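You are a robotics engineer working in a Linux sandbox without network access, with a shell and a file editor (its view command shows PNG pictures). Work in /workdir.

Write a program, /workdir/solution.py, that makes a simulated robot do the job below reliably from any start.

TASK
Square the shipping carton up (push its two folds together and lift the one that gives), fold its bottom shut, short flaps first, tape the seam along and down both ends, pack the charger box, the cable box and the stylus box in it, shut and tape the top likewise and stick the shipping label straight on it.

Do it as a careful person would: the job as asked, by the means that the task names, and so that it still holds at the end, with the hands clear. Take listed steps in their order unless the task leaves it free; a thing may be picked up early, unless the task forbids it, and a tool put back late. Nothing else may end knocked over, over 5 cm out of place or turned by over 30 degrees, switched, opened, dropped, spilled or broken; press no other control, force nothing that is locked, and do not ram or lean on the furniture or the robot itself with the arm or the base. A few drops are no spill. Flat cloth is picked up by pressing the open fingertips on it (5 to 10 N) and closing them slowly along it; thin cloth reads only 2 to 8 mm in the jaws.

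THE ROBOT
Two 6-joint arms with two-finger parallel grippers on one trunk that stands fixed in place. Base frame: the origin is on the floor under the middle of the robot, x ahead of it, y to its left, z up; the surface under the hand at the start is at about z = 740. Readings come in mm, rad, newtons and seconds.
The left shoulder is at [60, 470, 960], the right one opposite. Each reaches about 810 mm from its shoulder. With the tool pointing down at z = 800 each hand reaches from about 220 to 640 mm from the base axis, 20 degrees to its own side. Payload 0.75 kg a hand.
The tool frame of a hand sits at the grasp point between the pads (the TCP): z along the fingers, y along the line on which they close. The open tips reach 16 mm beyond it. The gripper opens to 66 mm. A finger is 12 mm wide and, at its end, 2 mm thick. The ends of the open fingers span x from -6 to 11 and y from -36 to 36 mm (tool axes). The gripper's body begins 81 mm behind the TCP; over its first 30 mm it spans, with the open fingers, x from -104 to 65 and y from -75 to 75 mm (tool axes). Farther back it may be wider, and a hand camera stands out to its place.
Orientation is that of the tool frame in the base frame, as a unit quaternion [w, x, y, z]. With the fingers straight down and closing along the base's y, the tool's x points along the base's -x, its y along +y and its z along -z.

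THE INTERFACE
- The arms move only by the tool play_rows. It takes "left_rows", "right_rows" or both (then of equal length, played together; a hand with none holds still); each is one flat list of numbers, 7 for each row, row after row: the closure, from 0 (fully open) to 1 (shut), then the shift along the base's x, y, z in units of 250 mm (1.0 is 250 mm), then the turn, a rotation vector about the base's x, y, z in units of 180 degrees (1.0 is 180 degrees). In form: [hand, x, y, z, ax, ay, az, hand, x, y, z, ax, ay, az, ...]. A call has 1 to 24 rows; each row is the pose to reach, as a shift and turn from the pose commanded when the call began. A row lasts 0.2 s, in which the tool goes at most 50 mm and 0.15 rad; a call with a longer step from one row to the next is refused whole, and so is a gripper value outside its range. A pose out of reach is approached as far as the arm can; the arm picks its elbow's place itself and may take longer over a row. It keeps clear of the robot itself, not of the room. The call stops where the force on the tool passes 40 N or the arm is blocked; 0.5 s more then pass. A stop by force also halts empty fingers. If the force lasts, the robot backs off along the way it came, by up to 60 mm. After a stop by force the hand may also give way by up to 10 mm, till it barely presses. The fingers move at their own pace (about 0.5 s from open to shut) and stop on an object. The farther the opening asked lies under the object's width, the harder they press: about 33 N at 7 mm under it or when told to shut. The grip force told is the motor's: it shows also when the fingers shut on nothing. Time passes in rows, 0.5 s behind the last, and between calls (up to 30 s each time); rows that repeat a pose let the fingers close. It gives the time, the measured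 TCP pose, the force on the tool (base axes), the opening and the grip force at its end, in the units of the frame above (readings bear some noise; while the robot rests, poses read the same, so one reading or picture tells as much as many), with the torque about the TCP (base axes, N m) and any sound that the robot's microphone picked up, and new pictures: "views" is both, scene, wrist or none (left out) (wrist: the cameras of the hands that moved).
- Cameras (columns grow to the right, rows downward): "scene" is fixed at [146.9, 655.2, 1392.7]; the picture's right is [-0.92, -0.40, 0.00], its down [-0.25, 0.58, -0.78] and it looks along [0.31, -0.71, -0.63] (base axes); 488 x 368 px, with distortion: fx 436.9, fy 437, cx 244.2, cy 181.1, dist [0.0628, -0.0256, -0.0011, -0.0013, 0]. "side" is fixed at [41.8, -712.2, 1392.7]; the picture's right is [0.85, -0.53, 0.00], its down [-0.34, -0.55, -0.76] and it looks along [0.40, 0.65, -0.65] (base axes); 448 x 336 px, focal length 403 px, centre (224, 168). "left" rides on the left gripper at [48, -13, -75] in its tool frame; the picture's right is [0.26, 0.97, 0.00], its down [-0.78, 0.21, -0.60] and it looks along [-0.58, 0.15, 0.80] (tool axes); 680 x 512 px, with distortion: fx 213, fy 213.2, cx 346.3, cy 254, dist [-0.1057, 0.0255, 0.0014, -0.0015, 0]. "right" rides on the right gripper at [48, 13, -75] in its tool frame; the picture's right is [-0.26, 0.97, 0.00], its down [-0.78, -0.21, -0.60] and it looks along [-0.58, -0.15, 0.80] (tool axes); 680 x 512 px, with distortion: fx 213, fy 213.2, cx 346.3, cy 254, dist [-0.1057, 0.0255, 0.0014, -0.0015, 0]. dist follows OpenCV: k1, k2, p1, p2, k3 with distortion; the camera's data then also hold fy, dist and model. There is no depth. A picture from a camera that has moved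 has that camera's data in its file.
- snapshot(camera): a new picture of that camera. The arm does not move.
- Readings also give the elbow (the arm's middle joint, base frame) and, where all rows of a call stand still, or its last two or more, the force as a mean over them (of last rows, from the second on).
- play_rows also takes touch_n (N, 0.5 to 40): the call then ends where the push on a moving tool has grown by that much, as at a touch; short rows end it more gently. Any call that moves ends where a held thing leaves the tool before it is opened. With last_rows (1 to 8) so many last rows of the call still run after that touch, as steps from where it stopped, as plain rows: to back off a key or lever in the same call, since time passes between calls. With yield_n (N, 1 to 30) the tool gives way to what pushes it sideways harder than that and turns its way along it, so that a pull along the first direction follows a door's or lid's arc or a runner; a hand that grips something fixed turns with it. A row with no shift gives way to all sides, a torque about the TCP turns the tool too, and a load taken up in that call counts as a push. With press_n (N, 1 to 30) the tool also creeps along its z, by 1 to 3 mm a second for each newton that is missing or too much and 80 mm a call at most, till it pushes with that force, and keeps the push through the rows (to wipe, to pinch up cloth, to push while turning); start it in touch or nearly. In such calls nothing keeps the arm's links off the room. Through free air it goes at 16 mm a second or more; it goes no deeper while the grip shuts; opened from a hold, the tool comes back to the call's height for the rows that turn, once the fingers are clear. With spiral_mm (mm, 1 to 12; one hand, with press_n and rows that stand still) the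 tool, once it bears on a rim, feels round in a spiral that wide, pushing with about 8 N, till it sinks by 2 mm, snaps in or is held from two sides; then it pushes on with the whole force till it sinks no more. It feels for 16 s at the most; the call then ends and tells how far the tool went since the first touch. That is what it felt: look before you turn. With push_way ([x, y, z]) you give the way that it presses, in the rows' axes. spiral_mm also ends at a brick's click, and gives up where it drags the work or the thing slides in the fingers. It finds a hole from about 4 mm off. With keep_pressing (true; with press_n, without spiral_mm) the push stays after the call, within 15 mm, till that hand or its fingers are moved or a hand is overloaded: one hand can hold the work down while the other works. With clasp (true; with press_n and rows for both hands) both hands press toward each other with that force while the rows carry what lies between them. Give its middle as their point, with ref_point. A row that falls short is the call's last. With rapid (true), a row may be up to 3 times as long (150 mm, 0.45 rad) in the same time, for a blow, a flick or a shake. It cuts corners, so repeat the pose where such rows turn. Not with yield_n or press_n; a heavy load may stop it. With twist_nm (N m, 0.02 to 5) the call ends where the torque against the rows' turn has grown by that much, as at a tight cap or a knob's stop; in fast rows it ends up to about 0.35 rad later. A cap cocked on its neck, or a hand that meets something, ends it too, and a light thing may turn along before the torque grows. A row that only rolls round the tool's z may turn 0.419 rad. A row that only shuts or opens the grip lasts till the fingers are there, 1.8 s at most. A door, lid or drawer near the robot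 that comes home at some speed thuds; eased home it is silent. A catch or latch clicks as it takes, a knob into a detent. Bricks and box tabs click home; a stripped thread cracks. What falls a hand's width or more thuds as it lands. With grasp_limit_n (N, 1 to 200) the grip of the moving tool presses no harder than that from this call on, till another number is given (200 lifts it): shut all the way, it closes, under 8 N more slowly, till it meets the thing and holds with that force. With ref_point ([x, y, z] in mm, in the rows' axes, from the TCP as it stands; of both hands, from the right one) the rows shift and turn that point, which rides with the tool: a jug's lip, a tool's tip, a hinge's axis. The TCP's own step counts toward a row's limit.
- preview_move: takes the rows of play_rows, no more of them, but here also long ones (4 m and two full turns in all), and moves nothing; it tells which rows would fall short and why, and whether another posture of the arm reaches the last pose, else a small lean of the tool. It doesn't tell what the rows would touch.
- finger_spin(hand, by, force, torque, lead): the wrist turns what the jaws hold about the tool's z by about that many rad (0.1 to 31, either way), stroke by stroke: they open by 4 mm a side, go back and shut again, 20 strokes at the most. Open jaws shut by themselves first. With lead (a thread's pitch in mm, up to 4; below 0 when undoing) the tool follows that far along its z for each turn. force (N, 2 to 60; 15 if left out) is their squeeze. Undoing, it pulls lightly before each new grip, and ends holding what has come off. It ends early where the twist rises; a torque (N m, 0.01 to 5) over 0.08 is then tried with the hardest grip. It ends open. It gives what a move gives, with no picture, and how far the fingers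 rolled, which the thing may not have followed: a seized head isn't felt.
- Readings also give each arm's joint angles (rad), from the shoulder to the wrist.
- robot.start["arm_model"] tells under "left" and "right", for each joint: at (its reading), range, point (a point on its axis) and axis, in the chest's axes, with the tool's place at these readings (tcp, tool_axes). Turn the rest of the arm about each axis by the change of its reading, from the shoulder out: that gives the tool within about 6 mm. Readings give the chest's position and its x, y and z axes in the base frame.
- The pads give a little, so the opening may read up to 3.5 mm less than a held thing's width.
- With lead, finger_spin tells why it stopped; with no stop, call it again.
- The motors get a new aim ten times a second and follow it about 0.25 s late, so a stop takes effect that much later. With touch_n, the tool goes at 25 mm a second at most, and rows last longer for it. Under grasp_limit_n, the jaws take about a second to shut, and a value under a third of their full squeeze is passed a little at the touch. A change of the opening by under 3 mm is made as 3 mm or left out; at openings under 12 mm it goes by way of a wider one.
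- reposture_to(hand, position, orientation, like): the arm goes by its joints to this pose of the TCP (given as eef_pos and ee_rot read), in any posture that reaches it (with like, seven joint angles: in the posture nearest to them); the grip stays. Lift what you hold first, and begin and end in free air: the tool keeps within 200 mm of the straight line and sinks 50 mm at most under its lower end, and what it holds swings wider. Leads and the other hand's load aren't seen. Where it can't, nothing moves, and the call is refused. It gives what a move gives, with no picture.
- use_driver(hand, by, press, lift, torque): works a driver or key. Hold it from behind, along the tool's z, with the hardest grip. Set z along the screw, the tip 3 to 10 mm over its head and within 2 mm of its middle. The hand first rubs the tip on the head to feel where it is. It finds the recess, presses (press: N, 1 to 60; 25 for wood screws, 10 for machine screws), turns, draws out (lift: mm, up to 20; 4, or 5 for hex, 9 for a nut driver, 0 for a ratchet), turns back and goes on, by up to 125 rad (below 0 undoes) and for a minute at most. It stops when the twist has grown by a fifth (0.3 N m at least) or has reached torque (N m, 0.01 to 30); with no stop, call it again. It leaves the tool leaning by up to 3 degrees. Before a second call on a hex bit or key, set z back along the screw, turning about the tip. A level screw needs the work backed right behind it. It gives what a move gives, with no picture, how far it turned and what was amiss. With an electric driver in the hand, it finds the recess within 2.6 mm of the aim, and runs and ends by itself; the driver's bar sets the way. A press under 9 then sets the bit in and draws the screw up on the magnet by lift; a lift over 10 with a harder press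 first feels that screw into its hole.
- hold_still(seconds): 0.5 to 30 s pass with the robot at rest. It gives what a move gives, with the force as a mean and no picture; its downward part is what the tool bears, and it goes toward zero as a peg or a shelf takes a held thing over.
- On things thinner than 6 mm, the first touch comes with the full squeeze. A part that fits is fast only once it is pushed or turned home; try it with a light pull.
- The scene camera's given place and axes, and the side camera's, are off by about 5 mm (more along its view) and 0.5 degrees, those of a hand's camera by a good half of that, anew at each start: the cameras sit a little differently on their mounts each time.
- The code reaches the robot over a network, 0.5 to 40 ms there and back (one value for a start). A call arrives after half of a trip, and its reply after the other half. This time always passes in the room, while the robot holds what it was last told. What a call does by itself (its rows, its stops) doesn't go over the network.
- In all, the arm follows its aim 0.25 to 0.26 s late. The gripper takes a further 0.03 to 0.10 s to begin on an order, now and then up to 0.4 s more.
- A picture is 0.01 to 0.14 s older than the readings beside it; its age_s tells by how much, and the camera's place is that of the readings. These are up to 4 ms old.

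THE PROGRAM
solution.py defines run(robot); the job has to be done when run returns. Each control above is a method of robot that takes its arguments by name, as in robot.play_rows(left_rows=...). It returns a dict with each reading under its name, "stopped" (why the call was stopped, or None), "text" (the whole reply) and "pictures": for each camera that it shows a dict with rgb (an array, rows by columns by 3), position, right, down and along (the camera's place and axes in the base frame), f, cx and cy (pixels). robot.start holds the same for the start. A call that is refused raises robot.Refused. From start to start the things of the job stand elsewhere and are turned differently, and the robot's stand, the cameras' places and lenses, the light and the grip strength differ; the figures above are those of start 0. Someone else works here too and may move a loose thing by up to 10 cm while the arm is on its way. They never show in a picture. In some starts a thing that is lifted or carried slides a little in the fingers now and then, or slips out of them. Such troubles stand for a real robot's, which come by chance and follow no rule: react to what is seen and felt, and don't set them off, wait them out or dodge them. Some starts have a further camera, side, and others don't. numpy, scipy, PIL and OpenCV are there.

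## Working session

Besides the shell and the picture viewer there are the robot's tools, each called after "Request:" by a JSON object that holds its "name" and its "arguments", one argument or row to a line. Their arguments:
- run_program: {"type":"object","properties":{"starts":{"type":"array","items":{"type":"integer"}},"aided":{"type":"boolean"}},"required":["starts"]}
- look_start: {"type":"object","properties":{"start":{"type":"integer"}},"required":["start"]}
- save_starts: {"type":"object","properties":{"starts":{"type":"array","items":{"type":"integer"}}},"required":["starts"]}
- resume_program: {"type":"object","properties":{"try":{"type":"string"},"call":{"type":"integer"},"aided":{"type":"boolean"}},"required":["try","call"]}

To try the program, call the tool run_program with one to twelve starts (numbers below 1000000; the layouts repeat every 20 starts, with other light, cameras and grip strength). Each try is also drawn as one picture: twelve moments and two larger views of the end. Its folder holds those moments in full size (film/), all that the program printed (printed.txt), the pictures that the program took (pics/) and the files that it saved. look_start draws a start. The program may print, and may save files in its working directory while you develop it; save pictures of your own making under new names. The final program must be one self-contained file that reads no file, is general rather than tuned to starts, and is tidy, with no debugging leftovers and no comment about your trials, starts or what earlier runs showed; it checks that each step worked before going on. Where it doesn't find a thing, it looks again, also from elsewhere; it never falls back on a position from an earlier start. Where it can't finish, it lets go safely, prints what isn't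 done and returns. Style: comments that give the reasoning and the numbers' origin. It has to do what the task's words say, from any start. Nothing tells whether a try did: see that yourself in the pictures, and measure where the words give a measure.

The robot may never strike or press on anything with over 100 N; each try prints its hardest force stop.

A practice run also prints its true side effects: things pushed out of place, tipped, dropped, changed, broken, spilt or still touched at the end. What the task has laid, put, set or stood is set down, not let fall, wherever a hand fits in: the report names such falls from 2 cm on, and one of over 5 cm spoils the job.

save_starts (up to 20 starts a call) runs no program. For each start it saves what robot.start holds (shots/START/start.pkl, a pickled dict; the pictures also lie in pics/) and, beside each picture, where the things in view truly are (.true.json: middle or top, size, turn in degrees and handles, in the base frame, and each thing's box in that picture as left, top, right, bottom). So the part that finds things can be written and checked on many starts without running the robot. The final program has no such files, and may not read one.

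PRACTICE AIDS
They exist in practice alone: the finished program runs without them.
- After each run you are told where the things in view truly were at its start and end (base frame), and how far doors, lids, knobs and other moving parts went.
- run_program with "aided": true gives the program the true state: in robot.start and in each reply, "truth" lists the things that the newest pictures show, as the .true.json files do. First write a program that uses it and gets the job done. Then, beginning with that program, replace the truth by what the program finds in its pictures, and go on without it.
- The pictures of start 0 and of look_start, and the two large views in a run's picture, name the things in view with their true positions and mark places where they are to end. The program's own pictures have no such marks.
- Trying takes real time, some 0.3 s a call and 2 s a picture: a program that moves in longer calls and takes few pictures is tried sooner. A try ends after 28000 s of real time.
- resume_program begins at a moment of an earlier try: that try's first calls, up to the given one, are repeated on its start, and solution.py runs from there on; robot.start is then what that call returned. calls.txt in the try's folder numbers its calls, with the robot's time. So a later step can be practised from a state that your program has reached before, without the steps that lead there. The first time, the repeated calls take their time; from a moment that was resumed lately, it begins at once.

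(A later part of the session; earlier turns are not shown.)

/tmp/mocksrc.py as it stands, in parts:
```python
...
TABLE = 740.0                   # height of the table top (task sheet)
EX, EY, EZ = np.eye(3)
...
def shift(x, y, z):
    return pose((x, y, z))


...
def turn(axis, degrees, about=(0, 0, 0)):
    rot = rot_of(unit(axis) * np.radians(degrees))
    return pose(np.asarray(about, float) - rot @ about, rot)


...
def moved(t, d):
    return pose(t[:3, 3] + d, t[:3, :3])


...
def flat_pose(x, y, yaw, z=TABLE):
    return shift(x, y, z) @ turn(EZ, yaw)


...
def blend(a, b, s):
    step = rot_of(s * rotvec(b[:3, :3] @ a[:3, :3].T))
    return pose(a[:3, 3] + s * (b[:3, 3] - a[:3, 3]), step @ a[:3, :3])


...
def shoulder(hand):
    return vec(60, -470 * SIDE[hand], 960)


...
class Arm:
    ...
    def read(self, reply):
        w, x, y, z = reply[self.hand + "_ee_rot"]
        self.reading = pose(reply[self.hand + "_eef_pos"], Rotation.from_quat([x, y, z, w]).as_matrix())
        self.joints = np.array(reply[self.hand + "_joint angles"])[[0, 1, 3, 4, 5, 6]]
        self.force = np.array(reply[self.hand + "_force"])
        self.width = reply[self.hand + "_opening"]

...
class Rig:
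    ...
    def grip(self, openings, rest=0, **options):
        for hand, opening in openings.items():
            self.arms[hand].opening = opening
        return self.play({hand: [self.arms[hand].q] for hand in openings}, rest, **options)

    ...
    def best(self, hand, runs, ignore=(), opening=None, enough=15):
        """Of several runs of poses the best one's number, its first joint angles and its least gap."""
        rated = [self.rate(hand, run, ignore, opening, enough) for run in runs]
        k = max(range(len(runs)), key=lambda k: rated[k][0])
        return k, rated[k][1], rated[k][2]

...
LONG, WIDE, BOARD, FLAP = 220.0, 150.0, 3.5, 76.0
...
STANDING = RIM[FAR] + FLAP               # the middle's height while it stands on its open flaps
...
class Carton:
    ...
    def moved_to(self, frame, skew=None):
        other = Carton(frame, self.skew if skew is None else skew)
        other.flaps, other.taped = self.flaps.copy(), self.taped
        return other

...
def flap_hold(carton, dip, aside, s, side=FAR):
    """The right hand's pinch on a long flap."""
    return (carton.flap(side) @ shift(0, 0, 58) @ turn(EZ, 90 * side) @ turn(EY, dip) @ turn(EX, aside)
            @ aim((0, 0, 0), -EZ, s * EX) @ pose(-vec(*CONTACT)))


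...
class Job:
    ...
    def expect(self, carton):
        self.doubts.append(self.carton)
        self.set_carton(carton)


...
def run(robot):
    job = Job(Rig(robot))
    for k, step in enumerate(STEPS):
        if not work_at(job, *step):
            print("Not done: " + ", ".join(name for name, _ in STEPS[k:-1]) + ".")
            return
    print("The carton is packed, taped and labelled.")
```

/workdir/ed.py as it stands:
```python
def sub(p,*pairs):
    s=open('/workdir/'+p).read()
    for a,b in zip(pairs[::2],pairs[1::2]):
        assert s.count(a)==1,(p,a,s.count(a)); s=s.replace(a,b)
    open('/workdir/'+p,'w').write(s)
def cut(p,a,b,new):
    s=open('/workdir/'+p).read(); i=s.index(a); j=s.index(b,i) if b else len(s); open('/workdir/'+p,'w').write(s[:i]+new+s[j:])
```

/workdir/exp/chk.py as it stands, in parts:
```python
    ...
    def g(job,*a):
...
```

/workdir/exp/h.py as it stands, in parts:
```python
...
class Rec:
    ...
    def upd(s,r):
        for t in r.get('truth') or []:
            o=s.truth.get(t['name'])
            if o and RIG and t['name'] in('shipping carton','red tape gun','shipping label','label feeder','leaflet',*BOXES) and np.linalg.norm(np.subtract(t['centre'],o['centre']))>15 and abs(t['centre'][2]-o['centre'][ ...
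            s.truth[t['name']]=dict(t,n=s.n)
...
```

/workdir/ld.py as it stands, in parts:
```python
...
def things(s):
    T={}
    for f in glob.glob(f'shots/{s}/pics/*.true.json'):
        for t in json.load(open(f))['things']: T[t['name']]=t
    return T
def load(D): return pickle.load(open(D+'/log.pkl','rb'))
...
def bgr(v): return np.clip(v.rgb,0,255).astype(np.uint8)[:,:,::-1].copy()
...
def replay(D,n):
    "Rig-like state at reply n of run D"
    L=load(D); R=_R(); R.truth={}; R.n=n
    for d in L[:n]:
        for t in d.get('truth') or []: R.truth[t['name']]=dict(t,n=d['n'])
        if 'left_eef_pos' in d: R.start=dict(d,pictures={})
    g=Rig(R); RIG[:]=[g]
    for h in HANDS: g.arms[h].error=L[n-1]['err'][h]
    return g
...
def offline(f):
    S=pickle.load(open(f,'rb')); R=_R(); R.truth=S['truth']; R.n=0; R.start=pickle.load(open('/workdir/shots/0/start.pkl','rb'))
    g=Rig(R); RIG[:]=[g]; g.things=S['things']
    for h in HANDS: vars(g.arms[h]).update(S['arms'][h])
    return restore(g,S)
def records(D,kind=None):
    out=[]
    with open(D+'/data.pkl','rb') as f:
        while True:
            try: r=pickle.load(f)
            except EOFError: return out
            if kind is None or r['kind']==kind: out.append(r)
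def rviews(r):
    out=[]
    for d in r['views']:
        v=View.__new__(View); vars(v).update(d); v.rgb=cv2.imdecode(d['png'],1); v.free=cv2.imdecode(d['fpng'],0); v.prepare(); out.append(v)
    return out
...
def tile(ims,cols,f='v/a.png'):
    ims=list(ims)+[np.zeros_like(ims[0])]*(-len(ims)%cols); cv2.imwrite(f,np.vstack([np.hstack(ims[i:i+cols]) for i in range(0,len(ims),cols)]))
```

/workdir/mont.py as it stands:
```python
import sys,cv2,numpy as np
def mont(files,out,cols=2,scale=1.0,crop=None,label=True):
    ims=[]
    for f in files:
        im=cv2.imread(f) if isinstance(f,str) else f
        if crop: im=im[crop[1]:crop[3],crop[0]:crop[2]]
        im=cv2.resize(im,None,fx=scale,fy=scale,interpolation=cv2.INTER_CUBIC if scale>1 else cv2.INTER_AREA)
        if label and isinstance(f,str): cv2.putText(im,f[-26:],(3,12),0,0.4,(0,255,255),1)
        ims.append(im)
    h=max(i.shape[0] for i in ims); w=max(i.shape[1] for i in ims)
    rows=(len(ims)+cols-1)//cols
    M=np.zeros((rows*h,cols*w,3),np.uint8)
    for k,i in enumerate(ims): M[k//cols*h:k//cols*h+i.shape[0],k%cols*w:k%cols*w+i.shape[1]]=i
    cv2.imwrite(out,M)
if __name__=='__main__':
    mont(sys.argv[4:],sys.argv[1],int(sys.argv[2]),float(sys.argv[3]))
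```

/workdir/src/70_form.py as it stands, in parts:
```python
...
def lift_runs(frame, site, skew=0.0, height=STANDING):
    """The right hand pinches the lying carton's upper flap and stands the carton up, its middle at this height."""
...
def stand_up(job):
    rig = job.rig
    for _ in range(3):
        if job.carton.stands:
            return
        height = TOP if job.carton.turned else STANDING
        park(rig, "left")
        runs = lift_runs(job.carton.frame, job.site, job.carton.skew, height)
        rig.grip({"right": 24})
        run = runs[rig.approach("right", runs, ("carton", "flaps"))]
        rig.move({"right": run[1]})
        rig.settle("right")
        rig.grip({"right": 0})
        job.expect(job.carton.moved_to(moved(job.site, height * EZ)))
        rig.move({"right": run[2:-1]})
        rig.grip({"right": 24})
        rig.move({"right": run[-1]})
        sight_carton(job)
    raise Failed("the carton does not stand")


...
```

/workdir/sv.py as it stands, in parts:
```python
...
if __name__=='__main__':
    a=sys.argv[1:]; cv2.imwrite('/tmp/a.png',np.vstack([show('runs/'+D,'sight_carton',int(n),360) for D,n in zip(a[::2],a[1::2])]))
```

```bash
cd /workdir && grep -h "sight_carton" runs/09[0-9]_*/out.txt runs/10*/out.txt | awk '$0 ~ / 81[0-9]\.\]/ || $0 ~ / 82[0-9]\.\]/' | cut -c1-70 | sort -u -k3 | head -80; grep -n "CONTACT" src/10_geom.py
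```

```text
#199 sight_carton [ 317. -270.  818.] y1 err [-8  6  0  0  0 -1] skew 
#139 sight_carton [ 318. -240.  818.] y-1 err [-4  3  0  0  0  0] skew
#146 sight_carton [ 321. -240.  818.] y-1 err [-1  2  0  0  0  0] skew
#171 sight_carton [ 327. -302.  818.] y-6 err [-4 -3  0  0  0 -1] skew
#179 sight_carton [ 333. -268.  818.] y4 err [-6  0  0  0  0  0] skew 
#181 sight_carton [ 340. -233.  818.] y-10 err [ 2 -6  0  0  0  0] ske
#178 sight_carton [ 342. -289.  818.] y-8 err [-4 -5  0  0  0  0] skew
#166 sight_carton [ 346. -272.  818.] y-11 err [-4  0  0  0  0  0] ske
#177 sight_carton [ 347. -288.  818.] y-12 err [-3 -1  0  0  0  0] ske
#145 sight_carton [ 352. -231.  818.] y-12 err [ 2 -5  0  0  0  0] ske
#142 sight_carton [ 352. -276.  818.] y-11 err [-4  0  0  0  0  0] ske
#168 sight_carton [ 353. -239.  817.] y1 err [-3 -1  0  0  0  0] skew 
#165 sight_carton [ 359. -201.  818.] y0 err [2 3 0 0 0 0] skew -7 (-7
#181 sight_carton [ 361. -191.  818.] y0 err [-6 -3  0  0  0  0] skew 
#176 sight_carton [ 362. -214.  818.] y0 err [ 4 -1  0  0  0  0] skew 
#222 sight_carton [ 367. -210.  818.] y1 err [ 4 -1  0  0  0  0] skew 
#157 sight_carton [ 369. -204.  818.] y2 err [1 4 0 0 0 0] skew -8 (-8
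#157 sight_carton [ 370. -204.  818.] y3 err [1 4 0 0 0 0] skew -8 (-9
#182 sight_carton [ 371. -287.  818.] y-10 err [2 2 0 0 0 0] skew -8 (
#160 sight_carton [ 374. -267.  818.] y-0 err [-1  5  0  0  0  0] skew
#192 sight_carton [ 378. -303.  818.] y-0 err [2 3 0 0 0 0] skew -6 (-
#134 sight_carton [ 380. -127.  818.] y-2 err [ 5 -3  0  0  0  0] skew
#137 sight_carton [ 381. -130.  818.] y-2 err [ 5 -4  0  0  0  0] skew
#178 sight_carton [ 390. -298.  818.] y-3 err [2 2 0 0 0 0] skew -6 (-
#138 sight_carton [ 393. -112.  818.] y-5 err [-1  1  0  0  0  0] skew
#265 sight_carton [ 393. -220.  818.] y-6 err [4 0 0 0 0 0] skew -8 (-
#162 sight_carton [ 397. -272.  818.] y-8 err [-4  7  0  0  0  1] skew
#203 sight_carton [ 401. -191.  818.] y11 err [ 0 -1  0  0  0  0] skew
#199 sight_carton [ 408. -204.  818.] y12 err [ 1 -2  0  0  0  0] skew
#216 sight_carton [ 409. -186.  818.] y10 err [8 0 0 0 0 0] skew -8 (-
#194 sight_carton [ 416. -166.  818.] y10 err [ 0 -6  0  0  0 -1] skew
#156 sight_carton [ 420. -202.  818.] y2 err [-1  0  0  0  0  0] skew 
#159 sight_carton [ 429. -197.  818.] y2 err [0 1 0 0 0 0] skew -8 (-8
#151 sight_carton [ 432. -209.  818.] y-11 err [-4 -2  0  0  0  0] ske
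#176 sight_carton [ 434. -175.  818.] y6 err [7 1 0 0 0 0] skew -7 (-7
#148 sight_carton [ 434. -208.  818.] y-11 err [-4 -2  0  0  0  0] ske
#153 sight_carton [ 434. -210.  817.] y-11 err [-4 -1  0  0  0  0] ske
#168 sight_carton [ 441. -146.  818.] y9 err [ 1 -8  0  0  0 -1] skew 
#150 sight_carton [ 442. -166.  818.] y11 err [ 0 -6  0  0  0 -1] skew
#208 sight_carton [ 444. -273.  818.] y0 err [-1 -5  0  0  0 -1] skew 
#510 sight_carton [ 447. -213.  818.] y178 err [  -6   -4    0 -179   
#525 sight_carton [ 448. -206.  818.] y175 err [   0   -6    0 -178   
#556 sight_carton [ 448. -214.  818.] y177 err [  5  -3   0 179  -9   
#612 sight_carton [ 449. -206.  818.] y177 err [  2   2   0 179 -11   
#456 sight_carton [ 449. -216.  818.] y177 err [   3   -5    0 -179   
#591 sight_carton [ 451. -212.  818.] y178 err [  -1   -7    0 -179   
#511 sight_carton [ 451. -213.  818.] y178 err [   0   -8    0 -179   
#453 sight_carton [ 451. -215.  818.] y177 err [2 2 0 0 0 0] skew 3 (2
#488 sight_carton [ 452. -208.  818.] y178 err [  -3   -7    0 -179   
#543 sight_carton [ 452. -215.  818.] y176 err [   8    0    0 -179   
#539 sight_carton [ 452. -216.  818.] y176 err [  4  -1   0 179 -13   
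#522 sight_carton [ 453. -208.  818.] y177 err [  -3   -2    0 -179   
#1227 sight_carton [ 453. -209.  818.] y179 err [1 4 0 0 0 0] skew 0 (
#504 sight_carton [ 453. -216.  818.] y178 err [   4   -6    0 -179   
#585 sight_carton [ 454. -207.  818.] y173 err [  5  -1   0 178 -21   
#464 sight_carton [ 455. -206.  818.] y-180 err [ -4   2   0 179   1  
#159 sight_carton [ 455. -206.  818.] y1 err [-3  0  0  0  0  0] skew 
#469 sight_carton [ 456. -214.  818.] y-180 err [ -1   1   0 179   0  
#651 sight_carton [ 456. -217.  818.] y-179 err [  0  -1   0 179   3  
#486 sight_carton [ 457. -214.  818.] y-180 err [  -3   -1    0 -179  
#499 sight_carton [ 460. -215.  818.] y-179 err [  -2   -4    0 -179  
#518 sight_carton [ 460. -215.  818.] y178 err [ -6   0   0 179  -5   
#777 sight_carton [ 461. -223.  818.] y177 err [  5  -5   0 179 -10   
#161 sight_carton [ 463. -251.  818.] y-1 err [1 3 0 0 0 0] skew -7 (-
#708 sight_carton [ 464. -216.  818.] y176 err [  -3   -2    0 -179   
#480 sight_carton [ 464. -219.  818.] y177 err [   2    4    0 -179   
#479 sight_carton [ 465. -205.  818.] y179 err [   0    3    0 -179   
#529 sight_carton [ 467. -208.  818.] y178 err [   2   -1    0 -179   
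#898 sight_carton [ 469. -207.  818.] y179 err [  -4   -2    0 -179   
#488 sight_carton [ 469. -223.  818.] y166 err [  0  -1   0 174 -44   
#531 sight_carton [ 470. -224.  818.] y165 err [  1   3   0 173 -47   
#474 sight_carton [ 471. -215.  818.] y174 err [ -2   5   0 178 -19   
#628 sight_carton [ 473. -214.  818.] y-180 err [  -3   -1    0 -179  
#536 sight_carton [ 475. -212.  818.] y176 err [  -3    7    0 -179   
#491 sight_carton [ 479. -223.  818.] y176 err [   1    1    0 -178   
#81 sight_carton [385. -77. 818.] y9 err [8 0 0 0 0 0] skew -8 (-8) [ 
```

```bash
cd /workdir && for d in runs/09[3-9]_* runs/10*; do grep -A1 -h "^== 2\|^== 5" $d/out.txt | grep approach | cut -c1-40 | tr '\n' ' '; grep -h "^site" $d/out.txt | head -1 | cut -c1-120; done | head -70; nproc
```

```text
   approach right 5 of 8 gap 8 [ 1.7  0.    approach left 8 of 18 gap 82 [ 1.3  0 site [ 385. -212.] flat [ 377.8 -187.5] -2.220428975234567 place [ 377.8 -187.5] -2.220428975234567 7.92687581799089
   approach right 5 of 8 gap 8 [ 1.7  0.    approach left 8 of 18 gap 86 [ 1.3  0 site [ 385. -212.] flat [ 387.7 -285.5] 4.154133015809382 place [ 380. -270.] 0.0 3.8359182476331704
   approach right 5 of 8 gap 9 [ 1.5  0.    approach left 14 of 18 gap 106 [ 1.2  site [ 398. -212.] flat [ 424.  -253.8] -18.925796683040268 place [ 410. -270.] -10.0 5.750568554679148
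   approach right 5 of 8 gap 8 [ 1.7  0.    approach left 8 of 18 gap 83 [ 1.3  0 site [ 385. -212.] flat [ 376.6 -246.6] 0.40935655337808785 place [ 370. -270.] 0.40935655337808785 7.039937070237588
   approach right 5 of 8 gap 7 [ 1.8  0.    approach left 8 of 18 gap 88 [ 1.3  0 site [ 401. -212.] flat [ 474.2 -344.4] 0.809797909038891 place [ 370. -330.] 0.0 4.611461084571658
   approach right 3 of 8 gap 8 [ 1.6  0.    approach left 8 of 18 gap 80 [ 1.3  0 site [ 385. -212.] flat [ 473.5 -224.8] 36.54351972344078 place [ 410. -250.] 10.0 2.3988852453747427
   approach right 5 of 8 gap 5 [ 1.9  0.    approach left 8 of 18 gap 78 [ 1.3  0 site [ 385. -212.] flat [ 368.9 -329.6] -18.18303620030329 place [ 340. -330.] -10.0 3.0654902796257772
   approach right 5 of 8 gap 8 [ 1.5  0. site [ 398. -212.] flat [ 424.1 -254. ] -18.909275178247487 place [ 410. -270.] -10.0 5.792390168264433
   approach right 5 of 8 gap 8 [ 1.8  0.    approach left 8 of 18 gap 85 [ 1.3  0 site [ 385. -212.] flat [ 377.1 -247.4] 0.4074933272587309 place [ 370. -270.] 0.4074933272587309 7.848526270878423
site [ 385. -212.] flat [ 473.4 -224.7] 36.59610564264003 place [ 410. -250.] 10.0 2.0182371825995347
site [ 385. -212.] flat [ 368.8 -328.6] -18.107283016546667 place [ 340. -330.] -10.0 5.08024541380496
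   approach right 5 of 8 gap 20 [ 1.3  0    approach left 8 of 18 gap 96 [ 1.3  0 site [ 404. -212.] flat [ 485.9 -349.4] -8.07681176776831 place [ 450. -310.] 0.0 14.505804217870605
   approach right 5 of 8 gap 8 [ 1.5  0.    approach left 8 of 18 gap 82 [ 1.3  0 site [ 404. -212.] flat [ 475.9 -350.9] 0.1308624720437495 place [ 410. -250.] 10.0 4.875235348224976
   approach right 5 of 8 gap 16 [ 1.4  0    approach left 8 of 18 gap 84 [ 1.3  0 site [ 401. -212.] flat [ 472.2 -250. ] 0.06580146709406971 place [ 450. -270.] 0.06580146709406971 10.014701420109333
   approach right 5 of 8 gap 8 [ 1.5  0.    approach right 5 of 8 gap 5 [ 1.8  0.    approach left 8 of 18 gap 83 [ 1.3  0 site [ 385. -212.] flat [ 395.  -210.2] -0.3209043736867225 place [ 360. -250.] -0.3209043736867225 3.7811709118115235
   approach right 3 of 8 gap 14 [ 1.4  0    approach left 8 of 18 gap 87 [ 1.3  0 site [ 385. -212.] flat [ 462.5 -258. ] 21.922701311754324 place [ 450. -210.] 10.0 2.0746027734081736
   approach right 1 of 8 gap 8 [ 1.7  0.    approach left 8 of 18 gap 80 [ 1.3  0 site [ 385. -212.] flat [ 429.1 -341.5] 15.145468080462502 place [ 360. -370.] 0.0 4.880844366274772
   approach right 5 of 8 gap 8 [ 1.8  0.    approach left 8 of 18 gap 84 [ 1.3  0 site [ 385. -212.] flat [ 351.9 -233.8] 24.49821405885855 place [ 320. -290.] -10.0 -1.6290249825500496
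   approach right 3 of 8 gap 5 [ 2.   0.    approach left 8 of 18 gap 80 [ 1.3  0 site [ 385. -212.] flat [ 307.2 -315.4] 11.52000857240917 place [ 340. -330.] 0.0 4.44382534858368
   approach right 3 of 8 gap 8 [ 1.5  0.    approach left 8 of 18 gap 88 [ 1.3  0 site [ 385. -212.] flat [ 424.9 -250.6] -0.05504532595671931 place [ 420. -270.] -0.05504532595671931 7.223405411983986
   approach right 5 of 8 gap 5 [ 1.9  0.    approach left 8 of 18 gap 84 [ 1.3  0 site [ 385. -212.] flat [ 368.6 -330.9] -18.186467022864115 place [ 330. -350.] -10.0 5.047999456890011
   approach right 5 of 8 gap 8 [ 1.7  0.    approach left 8 of 18 gap 81 [ 1.3  0 site [ 385. -212.] flat [ 378.  -188.6] -2.3788860508016776 place [ 378.  -188.6] -2.3788860508016776 7.926875817990776
   approach right 3 of 8 gap 2 [ 2.   0.    approach left 8 of 18 gap 85 [ 1.3  0 site [ 385. -212.] flat [ 317.7 -297.1] -1.1549943286936895 place [ 330. -350.] 0.0 1.9799194021643416
   approach right 5 of 8 gap 8 [ 1.8  0.    approach left 8 of 18 gap 83 [ 1.3  0 site [ 385. -212.] flat [ 387.8 -285.7] 4.14215031967556 place [ 360. -270.] 4.142150319675559 3.181006237751266
   approach right 5 of 8 gap 8 [ 1.5  0.    approach left 8 of 18 gap 84 [ 1.3  0 site [ 398. -212.] flat [ 424.4 -252.5] -18.727569135058506 place [ 420. -270.] -10.0 3.4327204385768457
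   approach right 5 of 8 gap 8 [ 1.6  0.    approach left 8 of 18 gap 90 [ 1.3  0 site [ 401. -212.] flat [ 473.3 -343.6] 1.092021141849936 place [ 370. -330.] 0.0 3.7191915108844817
   approach right 3 of 8 gap 6 [ 2.   0.    approach left 8 of 18 gap 78 [ 1.4  0 site [ 385. -212.] flat [ 333.9 -316.4] -6.124623692634122 place [ 320. -370.] -10.0 -1.6290249825500496
   approach right 5 of 8 gap -1 [ 1.5  0 site [ 404. -212.] flat [ 475.9 -352.7] -0.0019490426248885344 place [ 420. -270.] 10.0 2.79163722803883
2
```

```bash
cd /workdir && cat > /tmp/w78.py <<'E'
import sys; sys.path.insert(0,'/workdir')
exec(open('/workdir/ld.py').read())
job=offline('/workdir/runs/101_start77/state_199.pkl'); g=job.rig
for n in list(g.things):
    if n not in('robot','table'): g.things[n]=[]
g.arms['right'].opening=24
def lr(frame, site, skew, height, asides, back=45):
    steps = np.linspace(0, 1, 10)
    way = [blend(frame @ turn(EY, 90), site, s) @ turn(EY, 90 * s - 90) for s in steps]
    for step, a in zip(way, steps * np.pi / 2):
        step[2, 3] = TABLE + height * np.sin(a) + (WIDE / 2 + 1) * np.cos(a) + 8 * np.sin(2 * a)
    runs = [[flap_hold(Carton(f, skew), lead, aside, side) for f, lead in zip(way + way[-1:], [16] * 10 + [0])]
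            for aside in asides for side in (-1,)]
    return [[run[0] @ shift(0, 0, -back)] + run + [moved(run[-1], 35 * EZ)] for run in runs]
sx=float(sys.argv[1]); site=flat_pose(sx,-212,10)
for yaw in (-13,0,13):
  print('yaw',yaw)
  for y in (-310,-260,-210,-160,-110):
    row=[]
    for x in (310,340,370,400,430,460):
        F=flat_pose(x,y,yaw,818)@turn(EY,-90)
        a=g.best('right',lr(F,site,-7,STANDING,(-10,0,10,30)),('carton','flaps'))[2]
        b=g.best('right',lr(F,site,-7,STANDING,range(-15,31,5)),('carton','flaps'))[2]
        c=g.best('right',lr(F,moved(site,30*EX),-7,STANDING,range(-25,31,5)),('carton','flaps'))[2]
        row.append('%4.0f %4.0f %4.0f'%(a,b,c))
    print(y,' |'.join(row),flush=True)
E
export OMP_NUM_THREADS=1; (time python3 /tmp/w78.py 385 > /tmp/o1.txt) 2>&1 | grep real & python3 /tmp/w78.py 404 > /tmp/o2.txt; wait; cat /tmp/o1.txt /tmp/o2.txt
```

```text
real	0m23.200s
yaw -13
-310    8    8    6 |   8    8    6 |   8    8    8 |   8    8    8 |  13   12   11 |  21   20   20
-260    7    8    7 |   7    8    7 |   7    8    7 |   7    8    7 |  13   12   11 |  20   20   20
-210    7    7    6 |   7    7    7 |   7    7    7 |   7    7    7 |  13   12   11 |  20   20   20
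-160    7    7    6 |   7    7    6 |   7    7    7 |   7    7    7 |  13   12   11 |  19   20   19
-110    7    7    6 |   7    7    6 |   7    7    6 |   7    7    6 |  13   12   11 |  19   20   19
yaw 0
-310    3    3  -36 |   3    3  -37 |   4    4  -37 |   7    7  -27 |  11   11  -27 |  19   20  -28
-260    8    8    8 |   8    8    8 |   8    8    8 |   8    8    8 |  11   11   11 |  20   20   12
-210    7    8    7 |   7    8    7 |   7    8    7 |   8    8    8 |  11   11   11 |  20   20   20
-160    7    7    7 |   7    7    7 |   7    7    7 |   7    7    7 |  11   11   11 |  20   20   20
-110    7    7    7 |   7    7    7 |   7    7    7 |   7    7    7 |  11   11   11 |  20   20   20
yaw 13
-310  -44  -44 -inf | -44  -44 -inf | -42  -40 -inf | -22  -22 -inf | -22  -22  -50 | -24  -24  -24
-260    6    6  -54 |   6    6  -55 |   6    6  -55 |   7    7  -55 |  13   13  -50 |  20   20  -24
-210    8    8  -12 |   8    8  -12 |   8    8  -12 |   8    8  -12 |  14   14  -12 |  19   20  -12
-160    8    8    8 |   8    8    8 |   8    8    8 |   8    8    8 |  14   14   14 |  21   21   23
-110    7    8    7 |   7    8    7 |   7    8    7 |   7    8    7 |  14   14   14 |  21   21   23
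yaw -13
-310    8    6  -20 |   8    6  -19 |   8    8  -19 |   8    8  -18 |  11   11  -18 |  20   20  -19
-260    7    7    6 |   7    7    6 |   7    7    6 |   7    7    6 |  11   11   10 |  20   20   17
-210    7    7    5 |   7    7    6 |   7    7    6 |   7    7    6 |  11   11   10 |  20   20   17
-160    7    7    5 |   7    7    5 |   7    7    5 |   7    7    5 |  11   11   10 |  19   19   17
-110    7    7    5 |   7    7    5 |   7    7    5 |   7    7    5 |  11   11   10 |  19   19   17
yaw 0
-310  -36  -25 -inf | -37  -25 -inf | -37  -25 -inf | -27  -15 -inf | -27  -12 -inf | -28  -12  -58
-260    8    8  -41 |   8    8  -41 |   8    8  -41 |   8    8  -41 |  11   11  -61 |  12   20  -58
-210    7    7   -0 |   7    7    0 |   7    7    1 |   8    8    1 |  11   11    1 |  20   20 -inf
-160    7    7    6 |   7    7    6 |   7    7    6 |   7    7    6 |  11   11   11 |  20   20   19
-110    7    7    5 |   7    7    5 |   7    7    5 |   7    7    6 |  11   11   11 |  20   20   19
yaw 13
-310 -inf  -77 -inf |-inf -inf -inf |-inf -inf -inf |-inf -inf -inf | -50  -50  -50 | -24  -24  -24
-260  -54  -34 -inf | -55  -34 -inf | -55  -34 -inf | -55  -34 -inf | -50  -34  -50 | -24  -24  -24
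-210  -12    6  -63 | -12    6 -inf | -12    6 -inf | -12    6 -inf | -12    6  -49 | -12    6  -24
-160    8    8  -19 |   8    8  -18 |   8    8 -inf |   8    8  -33 |  14   14  -34 |  23   22  -25
-110    7    7    6 |   7    7    6 |   7    8    6 |   7    8    7 |  14   14 -inf |  23   22   11
```

```bash
cd /workdir && sed -i 's/moved(site,30\*EX),-7,STANDING,range(-25,31,5)/moved(site,-50*EY),-7,STANDING,range(-15,31,5)/' /tmp/w78.py && export OMP_NUM_THREADS=1; python3 /tmp/w78.py 385 > /tmp/o1.txt & python3 /tmp/w78.py 404 > /tmp/o2.txt; wait; cat /tmp/o1.txt /tmp/o2.txt
```

```text
yaw -13
-310    8    8    8 |   8    8    8 |   8    8    8 |   8    8    8 |  13   12   14 |  21   20   24
-260    7    8    8 |   7    8    8 |   7    8    8 |   7    8    7 |  13   12   14 |  20   20   24
-210    7    7    7 |   7    7    7 |   7    7    7 |   7    7    7 |  13   12   14 |  20   20   24
-160    7    7    7 |   7    7    7 |   7    7    7 |   7    7    7 |  13   12   14 |  19   20   22
-110    7    7    7 |   7    7    7 |   7    7    7 |   7    7    7 |  13   12   14 |  19   20   21
yaw 0
-310    3    3    6 |   3    3    6 |   4    4    6 |   7    7    7 |  11   11   12 |  19   20   19
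-260    8    8    8 |   8    8    8 |   8    8    8 |   8    8    8 |  11   11   12 |  20   20   19
-210    7    8    8 |   7    8    8 |   7    8    8 |   8    8    8 |  11   11   12 |  20   20   19
-160    7    7    7 |   7    7    7 |   7    7    7 |   7    7    7 |  11   11   12 |  20   20   18
-110    7    7    7 |   7    7    7 |   7    7    7 |   7    7    7 |  11   11   12 |  20   20   18
yaw 13
-310  -44  -44  -34 | -44  -44  -33 | -42  -40  -32 | -22  -22  -16 | -22  -22   -4 | -24  -24   -4
-260    6    6    6 |   6    6    6 |   6    6    6 |   7    7    7 |  13   13   13 |  20   20   19
-210    8    8    8 |   8    8    8 |   8    8    7 |   8    8    7 |  14   14   13 |  19   20   18
-160    8    8    8 |   8    8    8 |   8    8    8 |   8    8    7 |  14   14   14 |  21   21   18
-110    7    8    7 |   7    8    7 |   7    8    7 |   7    8    7 |  14   14   14 |  21   21   18
yaw -13
-310    8    6    8 |   8    6    8 |   8    8    8 |   8    8    8 |  11   11   13 |  20   20   21
-260    7    7    8 |   7    7    8 |   7    7    8 |   7    7    7 |  11   11   13 |  20   20   20
-210    7    7    7 |   7    7    7 |   7    7    7 |   7    7    7 |  11   11   13 |  20   20   20
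-160    7    7    7 |   7    7    7 |   7    7    7 |   7    7    7 |  11   11   13 |  19   19   20
-110    7    7    7 |   7    7    7 |   7    7    7 |   7    7    7 |  11   11   13 |  19   19   20
yaw 0
-310  -36  -25    6 | -37  -25    6 | -37  -25    6 | -27  -15    7 | -27  -12   11 | -28  -12   20
-260    8    8    8 |   8    8    8 |   8    8    8 |   8    8    8 |  11   11   11 |  12   20   20
-210    7    7    8 |   7    7    8 |   7    7    8 |   8    8    8 |  11   11   11 |  20   20   20
-160    7    7    7 |   7    7    7 |   7    7    7 |   7    7    7 |  11   11   11 |  20   20   20
-110    7    7    7 |   7    7    7 |   7    7    7 |   7    7    7 |  11   11   11 |  20   20   20
yaw 13
-310 -inf  -77  -34 |-inf -inf  -33 |-inf -inf  -32 |-inf -inf  -16 | -50  -50   -4 | -24  -24   -4
-260  -54  -34    6 | -55  -34    6 | -55  -34    6 | -55  -34    7 | -50  -34   13 | -24  -24   20
-210  -12    6    8 | -12    6    8 | -12    6    8 | -12    6    8 | -12    6   13 | -12    6   20
-160    8    8    8 |   8    8    8 |   8    8    8 |   8    8    8 |  14   14   14 |  23   22   20
-110    7    7    7 |   7    7    7 |   7    8    7 |   7    8    7 |  14   14   14 |  23   22   21
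```

```bash
cd /workdir && rm -rf /tmp/src_101 && cp -r src /tmp/src_101 && python3 - <<'E'
from ed import *
sub('src/70_form.py','''        runs = lift_runs(job.carton.frame, job.site, job.carton.skew, height)
        rig.grip({"right": 24})
        run = runs''','''        rig.grip({"right": 24})
        # Where the arm is too short for the site, the carton is stood up nearer to its shoulder.
        for site in (job.site, moved(job.site, -50 * EY)):
            runs = lift_runs(job.carton.frame, site, job.carton.skew, height)
            if rig.best("right", runs, ("carton", "flaps"))[2] > 1:
                break
        run = runs''',
'job.expect(job.carton.moved_to(moved(job.site, height * EZ)))','job.expect(job.carton.moved_to(moved(site, height * EZ)))')
E
sed -i 's/moved(site,-50\*EY),-7,STANDING,range(-15,31,5)/moved(site,-50*EY),-7,STANDING,(-10,0,10,30)/' /tmp/w78.py;  OMP_NUM_THREADS=1 python3 /tmp/w78.py 404; grep -n "== 10" -A60 runs/101_start66/out.txt | cut -c1-230
```

```text
yaw -13
-310    8    6    8 |   8    6    8 |   8    8    8 |   8    8    8 |  11   11   13 |  20   20   21
-260    7    7    8 |   7    7    8 |   7    7    8 |   7    7    7 |  11   11   13 |  20   20   20
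-210    7    7    7 |   7    7    7 |   7    7    7 |   7    7    7 |  11   11   13 |  20   20   20
-160    7    7    7 |   7    7    7 |   7    7    7 |   7    7    7 |  11   11   13 |  19   19   20
-110    7    7    7 |   7    7    7 |   7    7    7 |   7    7    7 |  11   11   13 |  19   19   20
yaw 0
-310  -36  -25    3 | -37  -25    3 | -37  -25    4 | -27  -15    7 | -27  -12   11 | -28  -12   19
-260    8    8    8 |   8    8    8 |   8    8    8 |   8    8    8 |  11   11   11 |  12   20   20
-210    7    7    8 |   7    7    8 |   7    7    8 |   8    8    8 |  11   11   11 |  20   20   20
-160    7    7    7 |   7    7    7 |   7    7    7 |   7    7    7 |  11   11   11 |  20   20   20
-110    7    7    7 |   7    7    7 |   7    7    7 |   7    7    7 |  11   11   11 |  20   20   20
yaw 13
-310 -inf  -77  -44 |-inf -inf  -44 |-inf -inf  -42 |-inf -inf  -22 | -50  -50  -22 | -24  -24  -23
-260  -54  -34    6 | -55  -34    6 | -55  -34    6 | -55  -34    7 | -50  -34   13 | -24  -24   20
-210  -12    6    8 | -12    6    8 | -12    6    8 | -12    6    8 | -12    6   12 | -12    6   19
-160    8    8    8 |   8    8    8 |   8    8    8 |   8    8    8 |  14   14   14 |  23   22   19
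-110    7    7    7 |   7    7    7 |   7    8    7 |   7    8    7 |  14   14   14 |  23   22   21
425:== 10 labelling
426-   carton share 0.61
427-#1023 sight_carton [ 381. -213.  792.] y12 err [-4  6  0  0  0 -1] skew 3 (2) [90 90 90 90] ([90 90 90 91])
428-   stuck label share 0.23
429-   label share 0.86
430-#1027 sight_label err -5 9 1.4
431-   label way (-15, 20, -90)
432-   label share 0.52
433-#1034 sight_label err -40 9 0.6
434-   label share 0.86
435-#1038 sight_label err -5 11 0.9
436-   label way (-15, 20, -90)
437-   label share 0.54
438-#1044 sight_label err -25 8 0.8
439-   held label [-0.9  4.  -1.6 29.7  0.2] share 0.26
440-Trouble with labelling: the label is not in the hand.
441-#1058 TROUBLE Failed('the label is not in the hand') work_at:2625 stick_label:2438 lay_label:2425 g:2778 sight_held_label:1422
442-#1058  l[ 346 -187  944] e[ 0  0 -5] F[ 2 -1  3] w0 r[ 353 -336 1068] e[ 1 -1  7] F[2 1 6] w50 C [ 460 -200  792] y-77 t90 wall 88,88 b:89?,89?,90?,90? t:90,90,90,90
443-   carton share 0.60
444-#1071 sight_carton [ 382. -213.  792.] y12 err [-4  6  0  0  0 -1] skew 3 (2) [90 90 90 90] ([90 90 90 91])
445-   carton share 0.62
446-#1075 sight_carton [ 381. -213.  792.] y12 err [-4  6  0  0  0 -1] skew 3 (2) [90 90 90 90] ([90 90 90 91])
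447-   stuck label share 0.23
448-   label share 0.86
449-#1079 sight_label err -4 9 1.3
450-   label way (-15, 20, -90)
451-   label share 0.60
452-#1086 sight_label err -44 9 0.5
453-   label share 0.86
454-#1090 sight_label err -5 12 1.0
455-   label way (-15, 20, -90)
456-   label share 0.54
457-#1097 sight_label err -25 8 0.7
458-   label share 0.86
459-#1101 sight_label err -8 12 0.8
460-   label way (-15, 20, -90)
461-   label share 0.54
462-#1106 sight_label err -27 8 0.7
463-   held label [-2.1 -7.   1.  30.4  0.9] share 0.88
464-#1117 sight_held_label 
465-#1121 laid e [ 0. -1.  1.] label [-36.  -1.  13.] yaw -185.0 tilt 10 [ 0. 27.] [ 385. -219.]
466-   approach right 3 of 4 gap 73 [0.4 0.1 2.  0.4 0.9 1.6]
467-#1125 pinned e [ 1. -2.  2.] label [-36.  -1.  14.] yaw -185.0 tilt 12 [-1. 28.] [ 385. -219.]
468-#1127 off e [-0. -1. -2.] label [-34.   1.   2.] yaw -184.0 tilt 5 [0. 5.] [ 385. -219.]
469-   carton share 0.64
470-#1135 sight_carton [ 382. -212.  792.] y12 err [-3  7  0  0  0  0] skew 3 (2) [90 90 90 90] ([90 90 90 91])
471-   stuck label share 0.75
472-   approach right 1 of 4 gap 98 [0.3 0.1 2.1 0.6 1.  1.3]
473-#1139 pressed e [-0. -2. -2.] label [-34.   1.   1.] yaw -184.0 tilt 0 [-1.  0.] [ 388. -215.]
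474-   carton share 0.63
475-#1145 sight_carton [ 384. -208.  792.] y12 err [-3  7  0  0  0  0] skew 2 (2) [90 90 90 90] ([90 90 90 91])
476-   stuck label share 0.59
477-   label (array([-33.6,   0.9]), np.float64(-2.828836298443761))
478-   cpu 14 t 2036 saved at 1145
479-== 11 clearing the hands
480-   cpu 0 t 2043 saved at 1147
```

```bash
cd /workdir && cat src/56_see_held.py; grep -n "def find_label" -A40 src/50_see.py; grep -n "def spot_label" -A20 src/50_see.py; cat exp/chk.py | head -120
```

```text
# ------------------------------------------------- seeing what a hand holds
# What the right hand's camera shows of the gun: the handle, and the end and sides of the plate under the roll.

GRIP = [(-48, -28, -12), (-100, -28, -12), (-152, -28, -12), (-152, -7, -12), (-100, -7, -12), (-48, -7, -12)]
PLATE = [(-9, -34, -29), (-39, -31, -29), (-39, 23, -29), (-9, 23.4, -29)]


def swung(gun, d):
    """The gun shifted in its own axes and turned by degrees about the grip."""
    return gun @ pose(HANDLE + d[:3], rot_of(np.radians(d[3:]))) @ pose(-HANDLE)


def fit_hold(view, gun):
    """The held gun's pose: it can swing about the fingertips, slide between them, and has some play.
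    Its red handle gives that roughly, the sharp edges of its plate exactly."""
    def fit(image, edges, starts, reaches):
        points, tangents = edge_points(edges, 10)

        def outline(d, _):
            return at(swung(gun, d), points), tangents @ swung(gun, d)[:3, :3].T, np.ones(len(points), bool)

        return surest(fit_edges([view], [image], outline, d, (12, 3, 8, 3, 20, 8), reaches, image.ndim == 2, 0.5 * (image.ndim == 2))
                      for d in starts)

    handle, plate = list(zip(GRIP, GRIP[1:])), [((-39, -29, -25), (-39, 21, -25)), *zip(PLATE, PLATE[1:])]
    d, _ = fit(view.tones @ np.float32(REDDER), handle + [((-39, -9, -25), (-39, -26, -25))],
               [vec(0, 0, 0, 0, lean, 0) for lean in (0, -20, 20)], (15, 12, 8, 5, 3))
    d, share = fit(view.rgb / np.float32(100), handle + 2 * plate, [d + vec(x, 0, 0, 0, 0, 0) for x in (0, -3, 3)], (6, 6, 4, 3, 2, 1, 0.7, 0.7))
    return swung(gun, d), share


def fit_held_label(view, pinch):
    """How the label has slid and turned about the level frame at its pinch; it slopes down from there by some 30 degrees."""
    points, tangents = edge_points(label_edges(None), 10)

    def outline(d, _):
        label = pinch @ flat_pose(*d[:3], 0) @ turn(EY, d[3]) @ turn(EX, d[4]) @ shift(-PINCH, 0, 0)
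        return at(label, points), tangents @ label[:3, :3].T, np.ones(len(points), bool)

    d, share = surest(fit_edges([view], [view.tones @ np.float32(WHITER)], outline, (0, 0, yaw, 30, 0), (5, 8, 12, 15, 6),
                                (16, 12, 8, 5, 3), noise=1.5) for yaw in (0, -12, 12))
    print('   held label', d, 'share %.2f' % share)
    return flat_pose(*d[:3], 0), share
144:def find_label(views, height, region):
145-    return surest(fit_lying(views, WHITER, frame, label_edges)
146-                  for frame in match(views, "white", height, region, oblong(*LABEL), 90, range(-90, 90, 4)))
147-
148-
149-def spot_label(job, views, region):
150-    """A white oblong on the feeder, which is 75 mm high, dark, and lies under all of it but one end."""
151-    shade(job, views, "label", "feeder")
152-    label, share = find_label(views, 75, region)
153-    print('   label share %.2f' % share)
154-    if share < 0.35:
155-        return False
156-    dark = plan_view(views, "black", 75, around(label, 120))
157-    ends = [at(label, [(s * 70, y, 0) for y in range(-45, 46, 10)])[:, :2] - label[:2, 3] for s in (1, -1)]
158-    ahead, back = (dark[tuple(((end + 120) / CELL).astype(int).T[::-1])].mean() for end in ends)
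159-    reversed_ = back > ahead if job.label is None else label[:3, 0] @ job.label[:3, 0] < 0
160-    job.put_label(label @ turn(EZ, 180 * reversed_))
161-    return True
162-
163-
164-def spot_gun(job, views, region):
165-    """The lying gun, by its red handle and hub. The orange roll tells which way it points and which side is up:
166-    after a fall its plate may be on top, and then covers the hub and half of the roll."""
167-    middle = vec(-90.5, -17.5, 0)
168-
169-    def circle(radius, angles, z):
170-        return [(38 + radius * np.cos(a), 10 + radius * np.sin(a), z) for a in np.radians(angles)]
171-
172-    def fit(bar, yaw, up):
173-        frame = moved(bar, (4 * up - 18) * EZ) @ turn(EZ, yaw) @ turn(EX, 90 - 90 * up) @ pose(-middle)
174-        hub = loop(circle(37, range(0, 360, 20), 26)) * (up > 0)
175-        frame, share = surest(fit_lying(views, REDDER, frame @ shift(along, 0, 0), lambda eye: hub + [
176-            edge + middle for edge in silhouette((125, 21, 28), eye - middle)]) for along in (0, -12, 12))
177-        ring = at(frame, circle(46, range(0, 360, 15) if up > 0 else range(30, 151, 10), 26 * up))
178-        orange = [view.like("orange", pixels)[view.sees(pixels, ring)] for view in views for pixels in [view.project(ring)]]
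179-        return frame, share * min(np.concatenate(orange).sum() / (sum(map(len, orange)) + 2) / 0.5, 1)
180-
181-    shade(job, views, "gun")
182-    gun, share = surest(fit(bar, yaw, up) for bar in match(views, "red", 43, region, oblong(125, 23), 80, range(0, 180, 4))
183-                        for yaw in (0, 180) for up in (1, -1))
184-    print('   gun share %.2f' % share)
149:def spot_label(job, views, region):
150-    """A white oblong on the feeder, which is 75 mm high, dark, and lies under all of it but one end."""
151-    shade(job, views, "label", "feeder")
152-    label, share = find_label(views, 75, region)
153-    print('   label share %.2f' % share)
154-    if share < 0.35:
155-        return False
156-    dark = plan_view(views, "black", 75, around(label, 120))
157-    ends = [at(label, [(s * 70, y, 0) for y in range(-45, 46, 10)])[:, :2] - label[:2, 3] for s in (1, -1)]
158-    ahead, back = (dark[tuple(((end + 120) / CELL).astype(int).T[::-1])].mean() for end in ends)
159-    reversed_ = back > ahead if job.label is None else label[:3, 0] @ job.label[:3, 0] < 0
160-    job.put_label(label @ turn(EZ, 180 * reversed_))
161-    return True
162-
163-
164-def spot_gun(job, views, region):
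165-    """The lying gun, by its red handle and hub. The orange roll tells which way it points and which side is up:
166-    after a fall its plate may be on top, and then covers the hub and half of the roll."""
167-    middle = vec(-90.5, -17.5, 0)
168-
169-    def circle(radius, angles, z):

# ---- harness: real perception, errors against the truth are logged only
SEEN=[]; _look=look
def look(rig,name):
    v=_look(rig,name); SEEN.append(v); return v
def record(job_,kind,views,**k):
    g=job_.rig; V=[]
    for v in views:
        d={a:b for a,b in vars(v).items() if a not in('rgb','log','free','tones','likeness','grain','coarse','depth')}; d['png']=cv2.imencode('.png',v.rgb.astype(np.uint8))[1]; d['fpng']=cv2.imencode('.png',v.free)[1]; V.append(d)
    with open('data.pkl','ab') as f: pickle.dump(dict(k,kind=kind,n=g.robot.n,views=V,truth=g.robot.truth),f)
def _err(F,G,per=360): d=inv(G)@F; return 'err %.0f %.0f %.1f'%(d[0,3],d[1,3],wrap(yaw_of(d),per))
def _report(job,name,a):
    T=job.rig.robot.truth
    if not T: return ''
    if name=='survey': return 'front %.0f left %.0f '%(job.front,job.left_edge)+' | '.join([_err(job.flat,flat_now()),_err(job.gun,tpose('red tape gun')@shift(0,2,0)),_err(job.label,tpose('shipping label')@turn(EZ,90))]+[_err(b.frame,tpose(b.name),180) for b in job.boxes.values()])
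    if name in('sight_box','find_box'): return _err(a[-1].frame,tpose(a[-1].name),180)+' '+str(a[-1].size)
    if name=='sight_flat': return _err(job.flat,flat_now())
    if name in('sight_gun','seek_gun'): return _err(job.gun,tpose('red tape gun')@shift(0,2,0))
    if name=='sight_label': return _err(job.label,tpose('shipping label')@turn(EZ,90))
    if name=='sight_hold':
        G=true_gun(); F=job.rig.arms['right'].tool@job.hold; return 'lean %.1f (%.1f) handle %s roller err %s'%(lean_of(job.hold),lean_of(inv(job.rig.arms['right'].tool)@G),at(job.hold,HANDLE).round(),(at(inv(G)@F,ROLLER)-ROLLER).round())
    if name=='sight_carton':
        c=job.carton; t=true_carton(c,job.carton.turned,4); return '%s y%.0f err %s skew %.0f (%.0f) %s (%s)'%(c.frame[:3,3].round(),yaw_of(c.frame),(offset(t.frame,c.frame)*(1,1,1,57,57,57)).round().astype(int),c.skew,t.skew,c.flaps[0].round().astype(int),t.flaps[0].round().astype(int))
    return ''
DEPTH=[0]
def _wrap(name):
    f=globals()[name]
    def g(job,*a):
        if not DEPTH[0]: SEEN.clear()
        S=state_of(job); DEPTH[0]+=1
        try: r=f(job,*a)
        finally:
            DEPTH[0]-=1
            if not DEPTH[0] and (RECORD or sys.exc_info()[0]): record(job,name,SEEN,args=[getattr(x,'name',x) for x in a if not isinstance(x,list)],arms={h:dict(vars(job.rig.arms[h])) for h in HANDS},**S)
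        try: print('#%d'%job.rig.robot.n,name,_report(job,name,a))
        except Exception as e: print('#%d'%job.rig.robot.n,name,'no report',repr(e))
        return r
    globals()[name]=g
RECORD=True
for _n in('survey','sight_box','find_box','sight_flat','sight_gun','sight_label','sight_hold','sight_carton','sight_held_label','seek_gun'): _wrap(_n)
STEPS[0]=(STEPS[0][0],survey)
def watch_gun(job,tag):
    if job.rig.robot.truth: ts(job.carton,str(tuple(x if isinstance(x,str) else int(x) for x in tag)),job.carton.turned)
def watch_label(job,tag):
    g=job.rig
    if not g.robot.truth: return
    t=g.robot.truth['shipping label']; a=g.arms['left']; c=true_carton(job.carton,True)
    print('#%d'%g.robot.n,tag,'e',offset(a.goal,a.tool)[:3].round(),'label',(at(inv(c.frame),t['centre'])-(0,0,TOP)).round(),'yaw',t['yaw']-round(yaw_of(c.frame)),'tilt',t['tilt'],np.array(t['foot_top_z'])-845,c.frame[:2,3].round())
```

```bash
cd /workdir && cat > /tmp/l66.py <<'E'
import sys; sys.path.insert(0,'/workdir')
exec(open('/workdir/ld.py').read())
D='/workdir/runs/101_start66'
ims=[]
for r in records(D):
    if r['kind'] in('sight_label','sight_held_label') :
        v=rviews(r)[0]; print(r['n'],r['kind'],len(r['views']))
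        im=bgr(v); cv2.putText(im,str(r['n']),(10,30),0,1,(0,255,255),2); ims.append(cv2.resize(im,(510,384)))
tile(ims[:12],4,'/tmp/a.png')
L=load(D)
for d in L:
    if 1040<=d['n']<=1060 or 1104<=d['n']<=1118:
        t=[t for t in d.get('truth') or [] if t['name']=='shipping label']
        print(d['n'],d.get('call'),np.round(d.get('left_eef_pos',0)),d.get('left_opening'),d.get('stopped'),[(x['centre'],x['yaw'],x.get('tilt')) for x in t])
E
python3 /tmp/l66.py
```

```text
1027 sight_label 1
1034 sight_label 1
1038 sight_label 1
1044 sight_label 1
1058 sight_held_label 1
1079 sight_label 1
1086 sight_label 1
1090 sight_label 1
1097 sight_label 1
1101 sight_label 1
1106 sight_label 1
1117 sight_held_label 1
1040 reposture_to [547. -46. 995.] 20.2 None [([585.0, -5.0, 815.0], -90.0, 0)]
1041 play_rows [490.  19. 842.] 20.2 None [([585.0, -5.0, 815.0], -90.0, 0)]
1042 play_rows [489.  22. 836.] 20.2 None [([585.0, -5.0, 815.0], -90.0, 0)]
1043 play_rows [489.  20. 838.] 20.2 None [([585.0, -5.0, 815.0], -90.0, 0)]
1044 snapshot 0 None None [([585.0, -5.0, 815.0], -90.0, 0)]
1045 play_rows [520.  10. 842.] 20.0 None [([585.0, -5.0, 815.0], -90.0, 0)]
1046 play_rows [524.  10. 841.] 19.4 None [([585.0, -5.0, 815.0], -90.0, 0)]
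1047 play_rows [524.   9. 841.] 19.0 None [([585.0, -5.0, 816.0], -90.0, 0)]
1048 play_rows [524.  10. 841.] 18.6 None [([585.0, -5.0, 817.0], -90.0, 0)]
1049 play_rows [526.  16. 831.] 0.0 None [([585.0, -5.0, 815.0], -90.0, 0)]
1050 play_rows [497.  24. 948.] 0.0 None [([585.0, -5.0, 815.0], -90.0, 0)]
1051 play_rows [478. -90. 981.] 0.0 None [([585.0, -5.0, 815.0], -90.0, 0)]
1052 reposture_to [ 433. -161. 1016.] 0.0 None [([585.0, -5.0, 815.0], -90.0, 0)]
1053 play_rows [ 352. -192.  974.] 0.0 None [([585.0, -5.0, 815.0], -90.0, 0)]
1054 play_rows [ 348. -191.  957.] 0.0 None [([585.0, -5.0, 815.0], -90.0, 0)]
1055 play_rows [ 350. -194.  960.] 0.0 None [([585.0, -5.0, 815.0], -90.0, 0)]
1056 play_rows [ 350. -192.  956.] 0.0 None [([585.0, -5.0, 815.0], -90.0, 0)]
1057 play_rows [ 349. -192.  953.] 0.0 None [([585.0, -5.0, 815.0], -90.0, 0)]
1058 snapshot 0 None None [([585.0, -5.0, 815.0], -90.0, 0)]
1059 snapshot 0 None None [([585.0, -5.0, 815.0], -90.0, 0)]
1060 play_rows [ 349. -192.  953.] 0.0 None [([585.0, -5.0, 815.0], -90.0, 0)]
1104 play_rows [485.  22. 843.] 20.0 None [([585.0, -5.0, 815.0], -90.0, 0)]
1105 play_rows [486.  20. 837.] 20.0 None [([585.0, -5.0, 815.0], -90.0, 0)]
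1106 snapshot 0 None None [([585.0, -5.0, 815.0], -90.0, 0)]
1107 play_rows [520.  12. 837.] 20.0 None [([585.0, -5.0, 816.0], -90.0, 0)]
1108 play_rows [521.  12. 839.] 0.3 None [([587.0, -6.0, 824.0], -91.0, 4)]
1109 play_rows [492.  16. 962.] 0.2 None [([551.0, -5.0, 926.0], -92.0, 33)]
1110 play_rows [475. -98. 996.] 0.2 None [([517.0, -142.0, 964.0], -123.0, 31)]
1111 reposture_to [ 432. -162. 1015.] 0.2 None [([456.0, -215.0, 994.0], -147.0, 27)]
1112 play_rows [ 349. -190.  972.] 0.2 None [([350.0, -237.0, 936.0], -170.0, 37)]
1113 play_rows [ 349. -193.  955.] 0.2 None [([348.0, -241.0, 919.0], -171.0, 36)]
1114 play_rows [ 349. -193.  956.] 0.2 None [([349.0, -240.0, 920.0], -170.0, 36)]
1115 play_rows [ 351. -192.  963.] 0.2 None [([351.0, -240.0, 928.0], -171.0, 34)]
1116 play_rows [ 350. -192.  960.] 0.2 None [([349.0, -240.0, 925.0], -171.0, 35)]
1117 snapshot 0 None None [([349.0, -240.0, 925.0], -171.0, 35)]
1118 play_rows [ 360. -193.  940.] 0.2 None [([359.0, -241.0, 905.0], -171.0, 36)]
```

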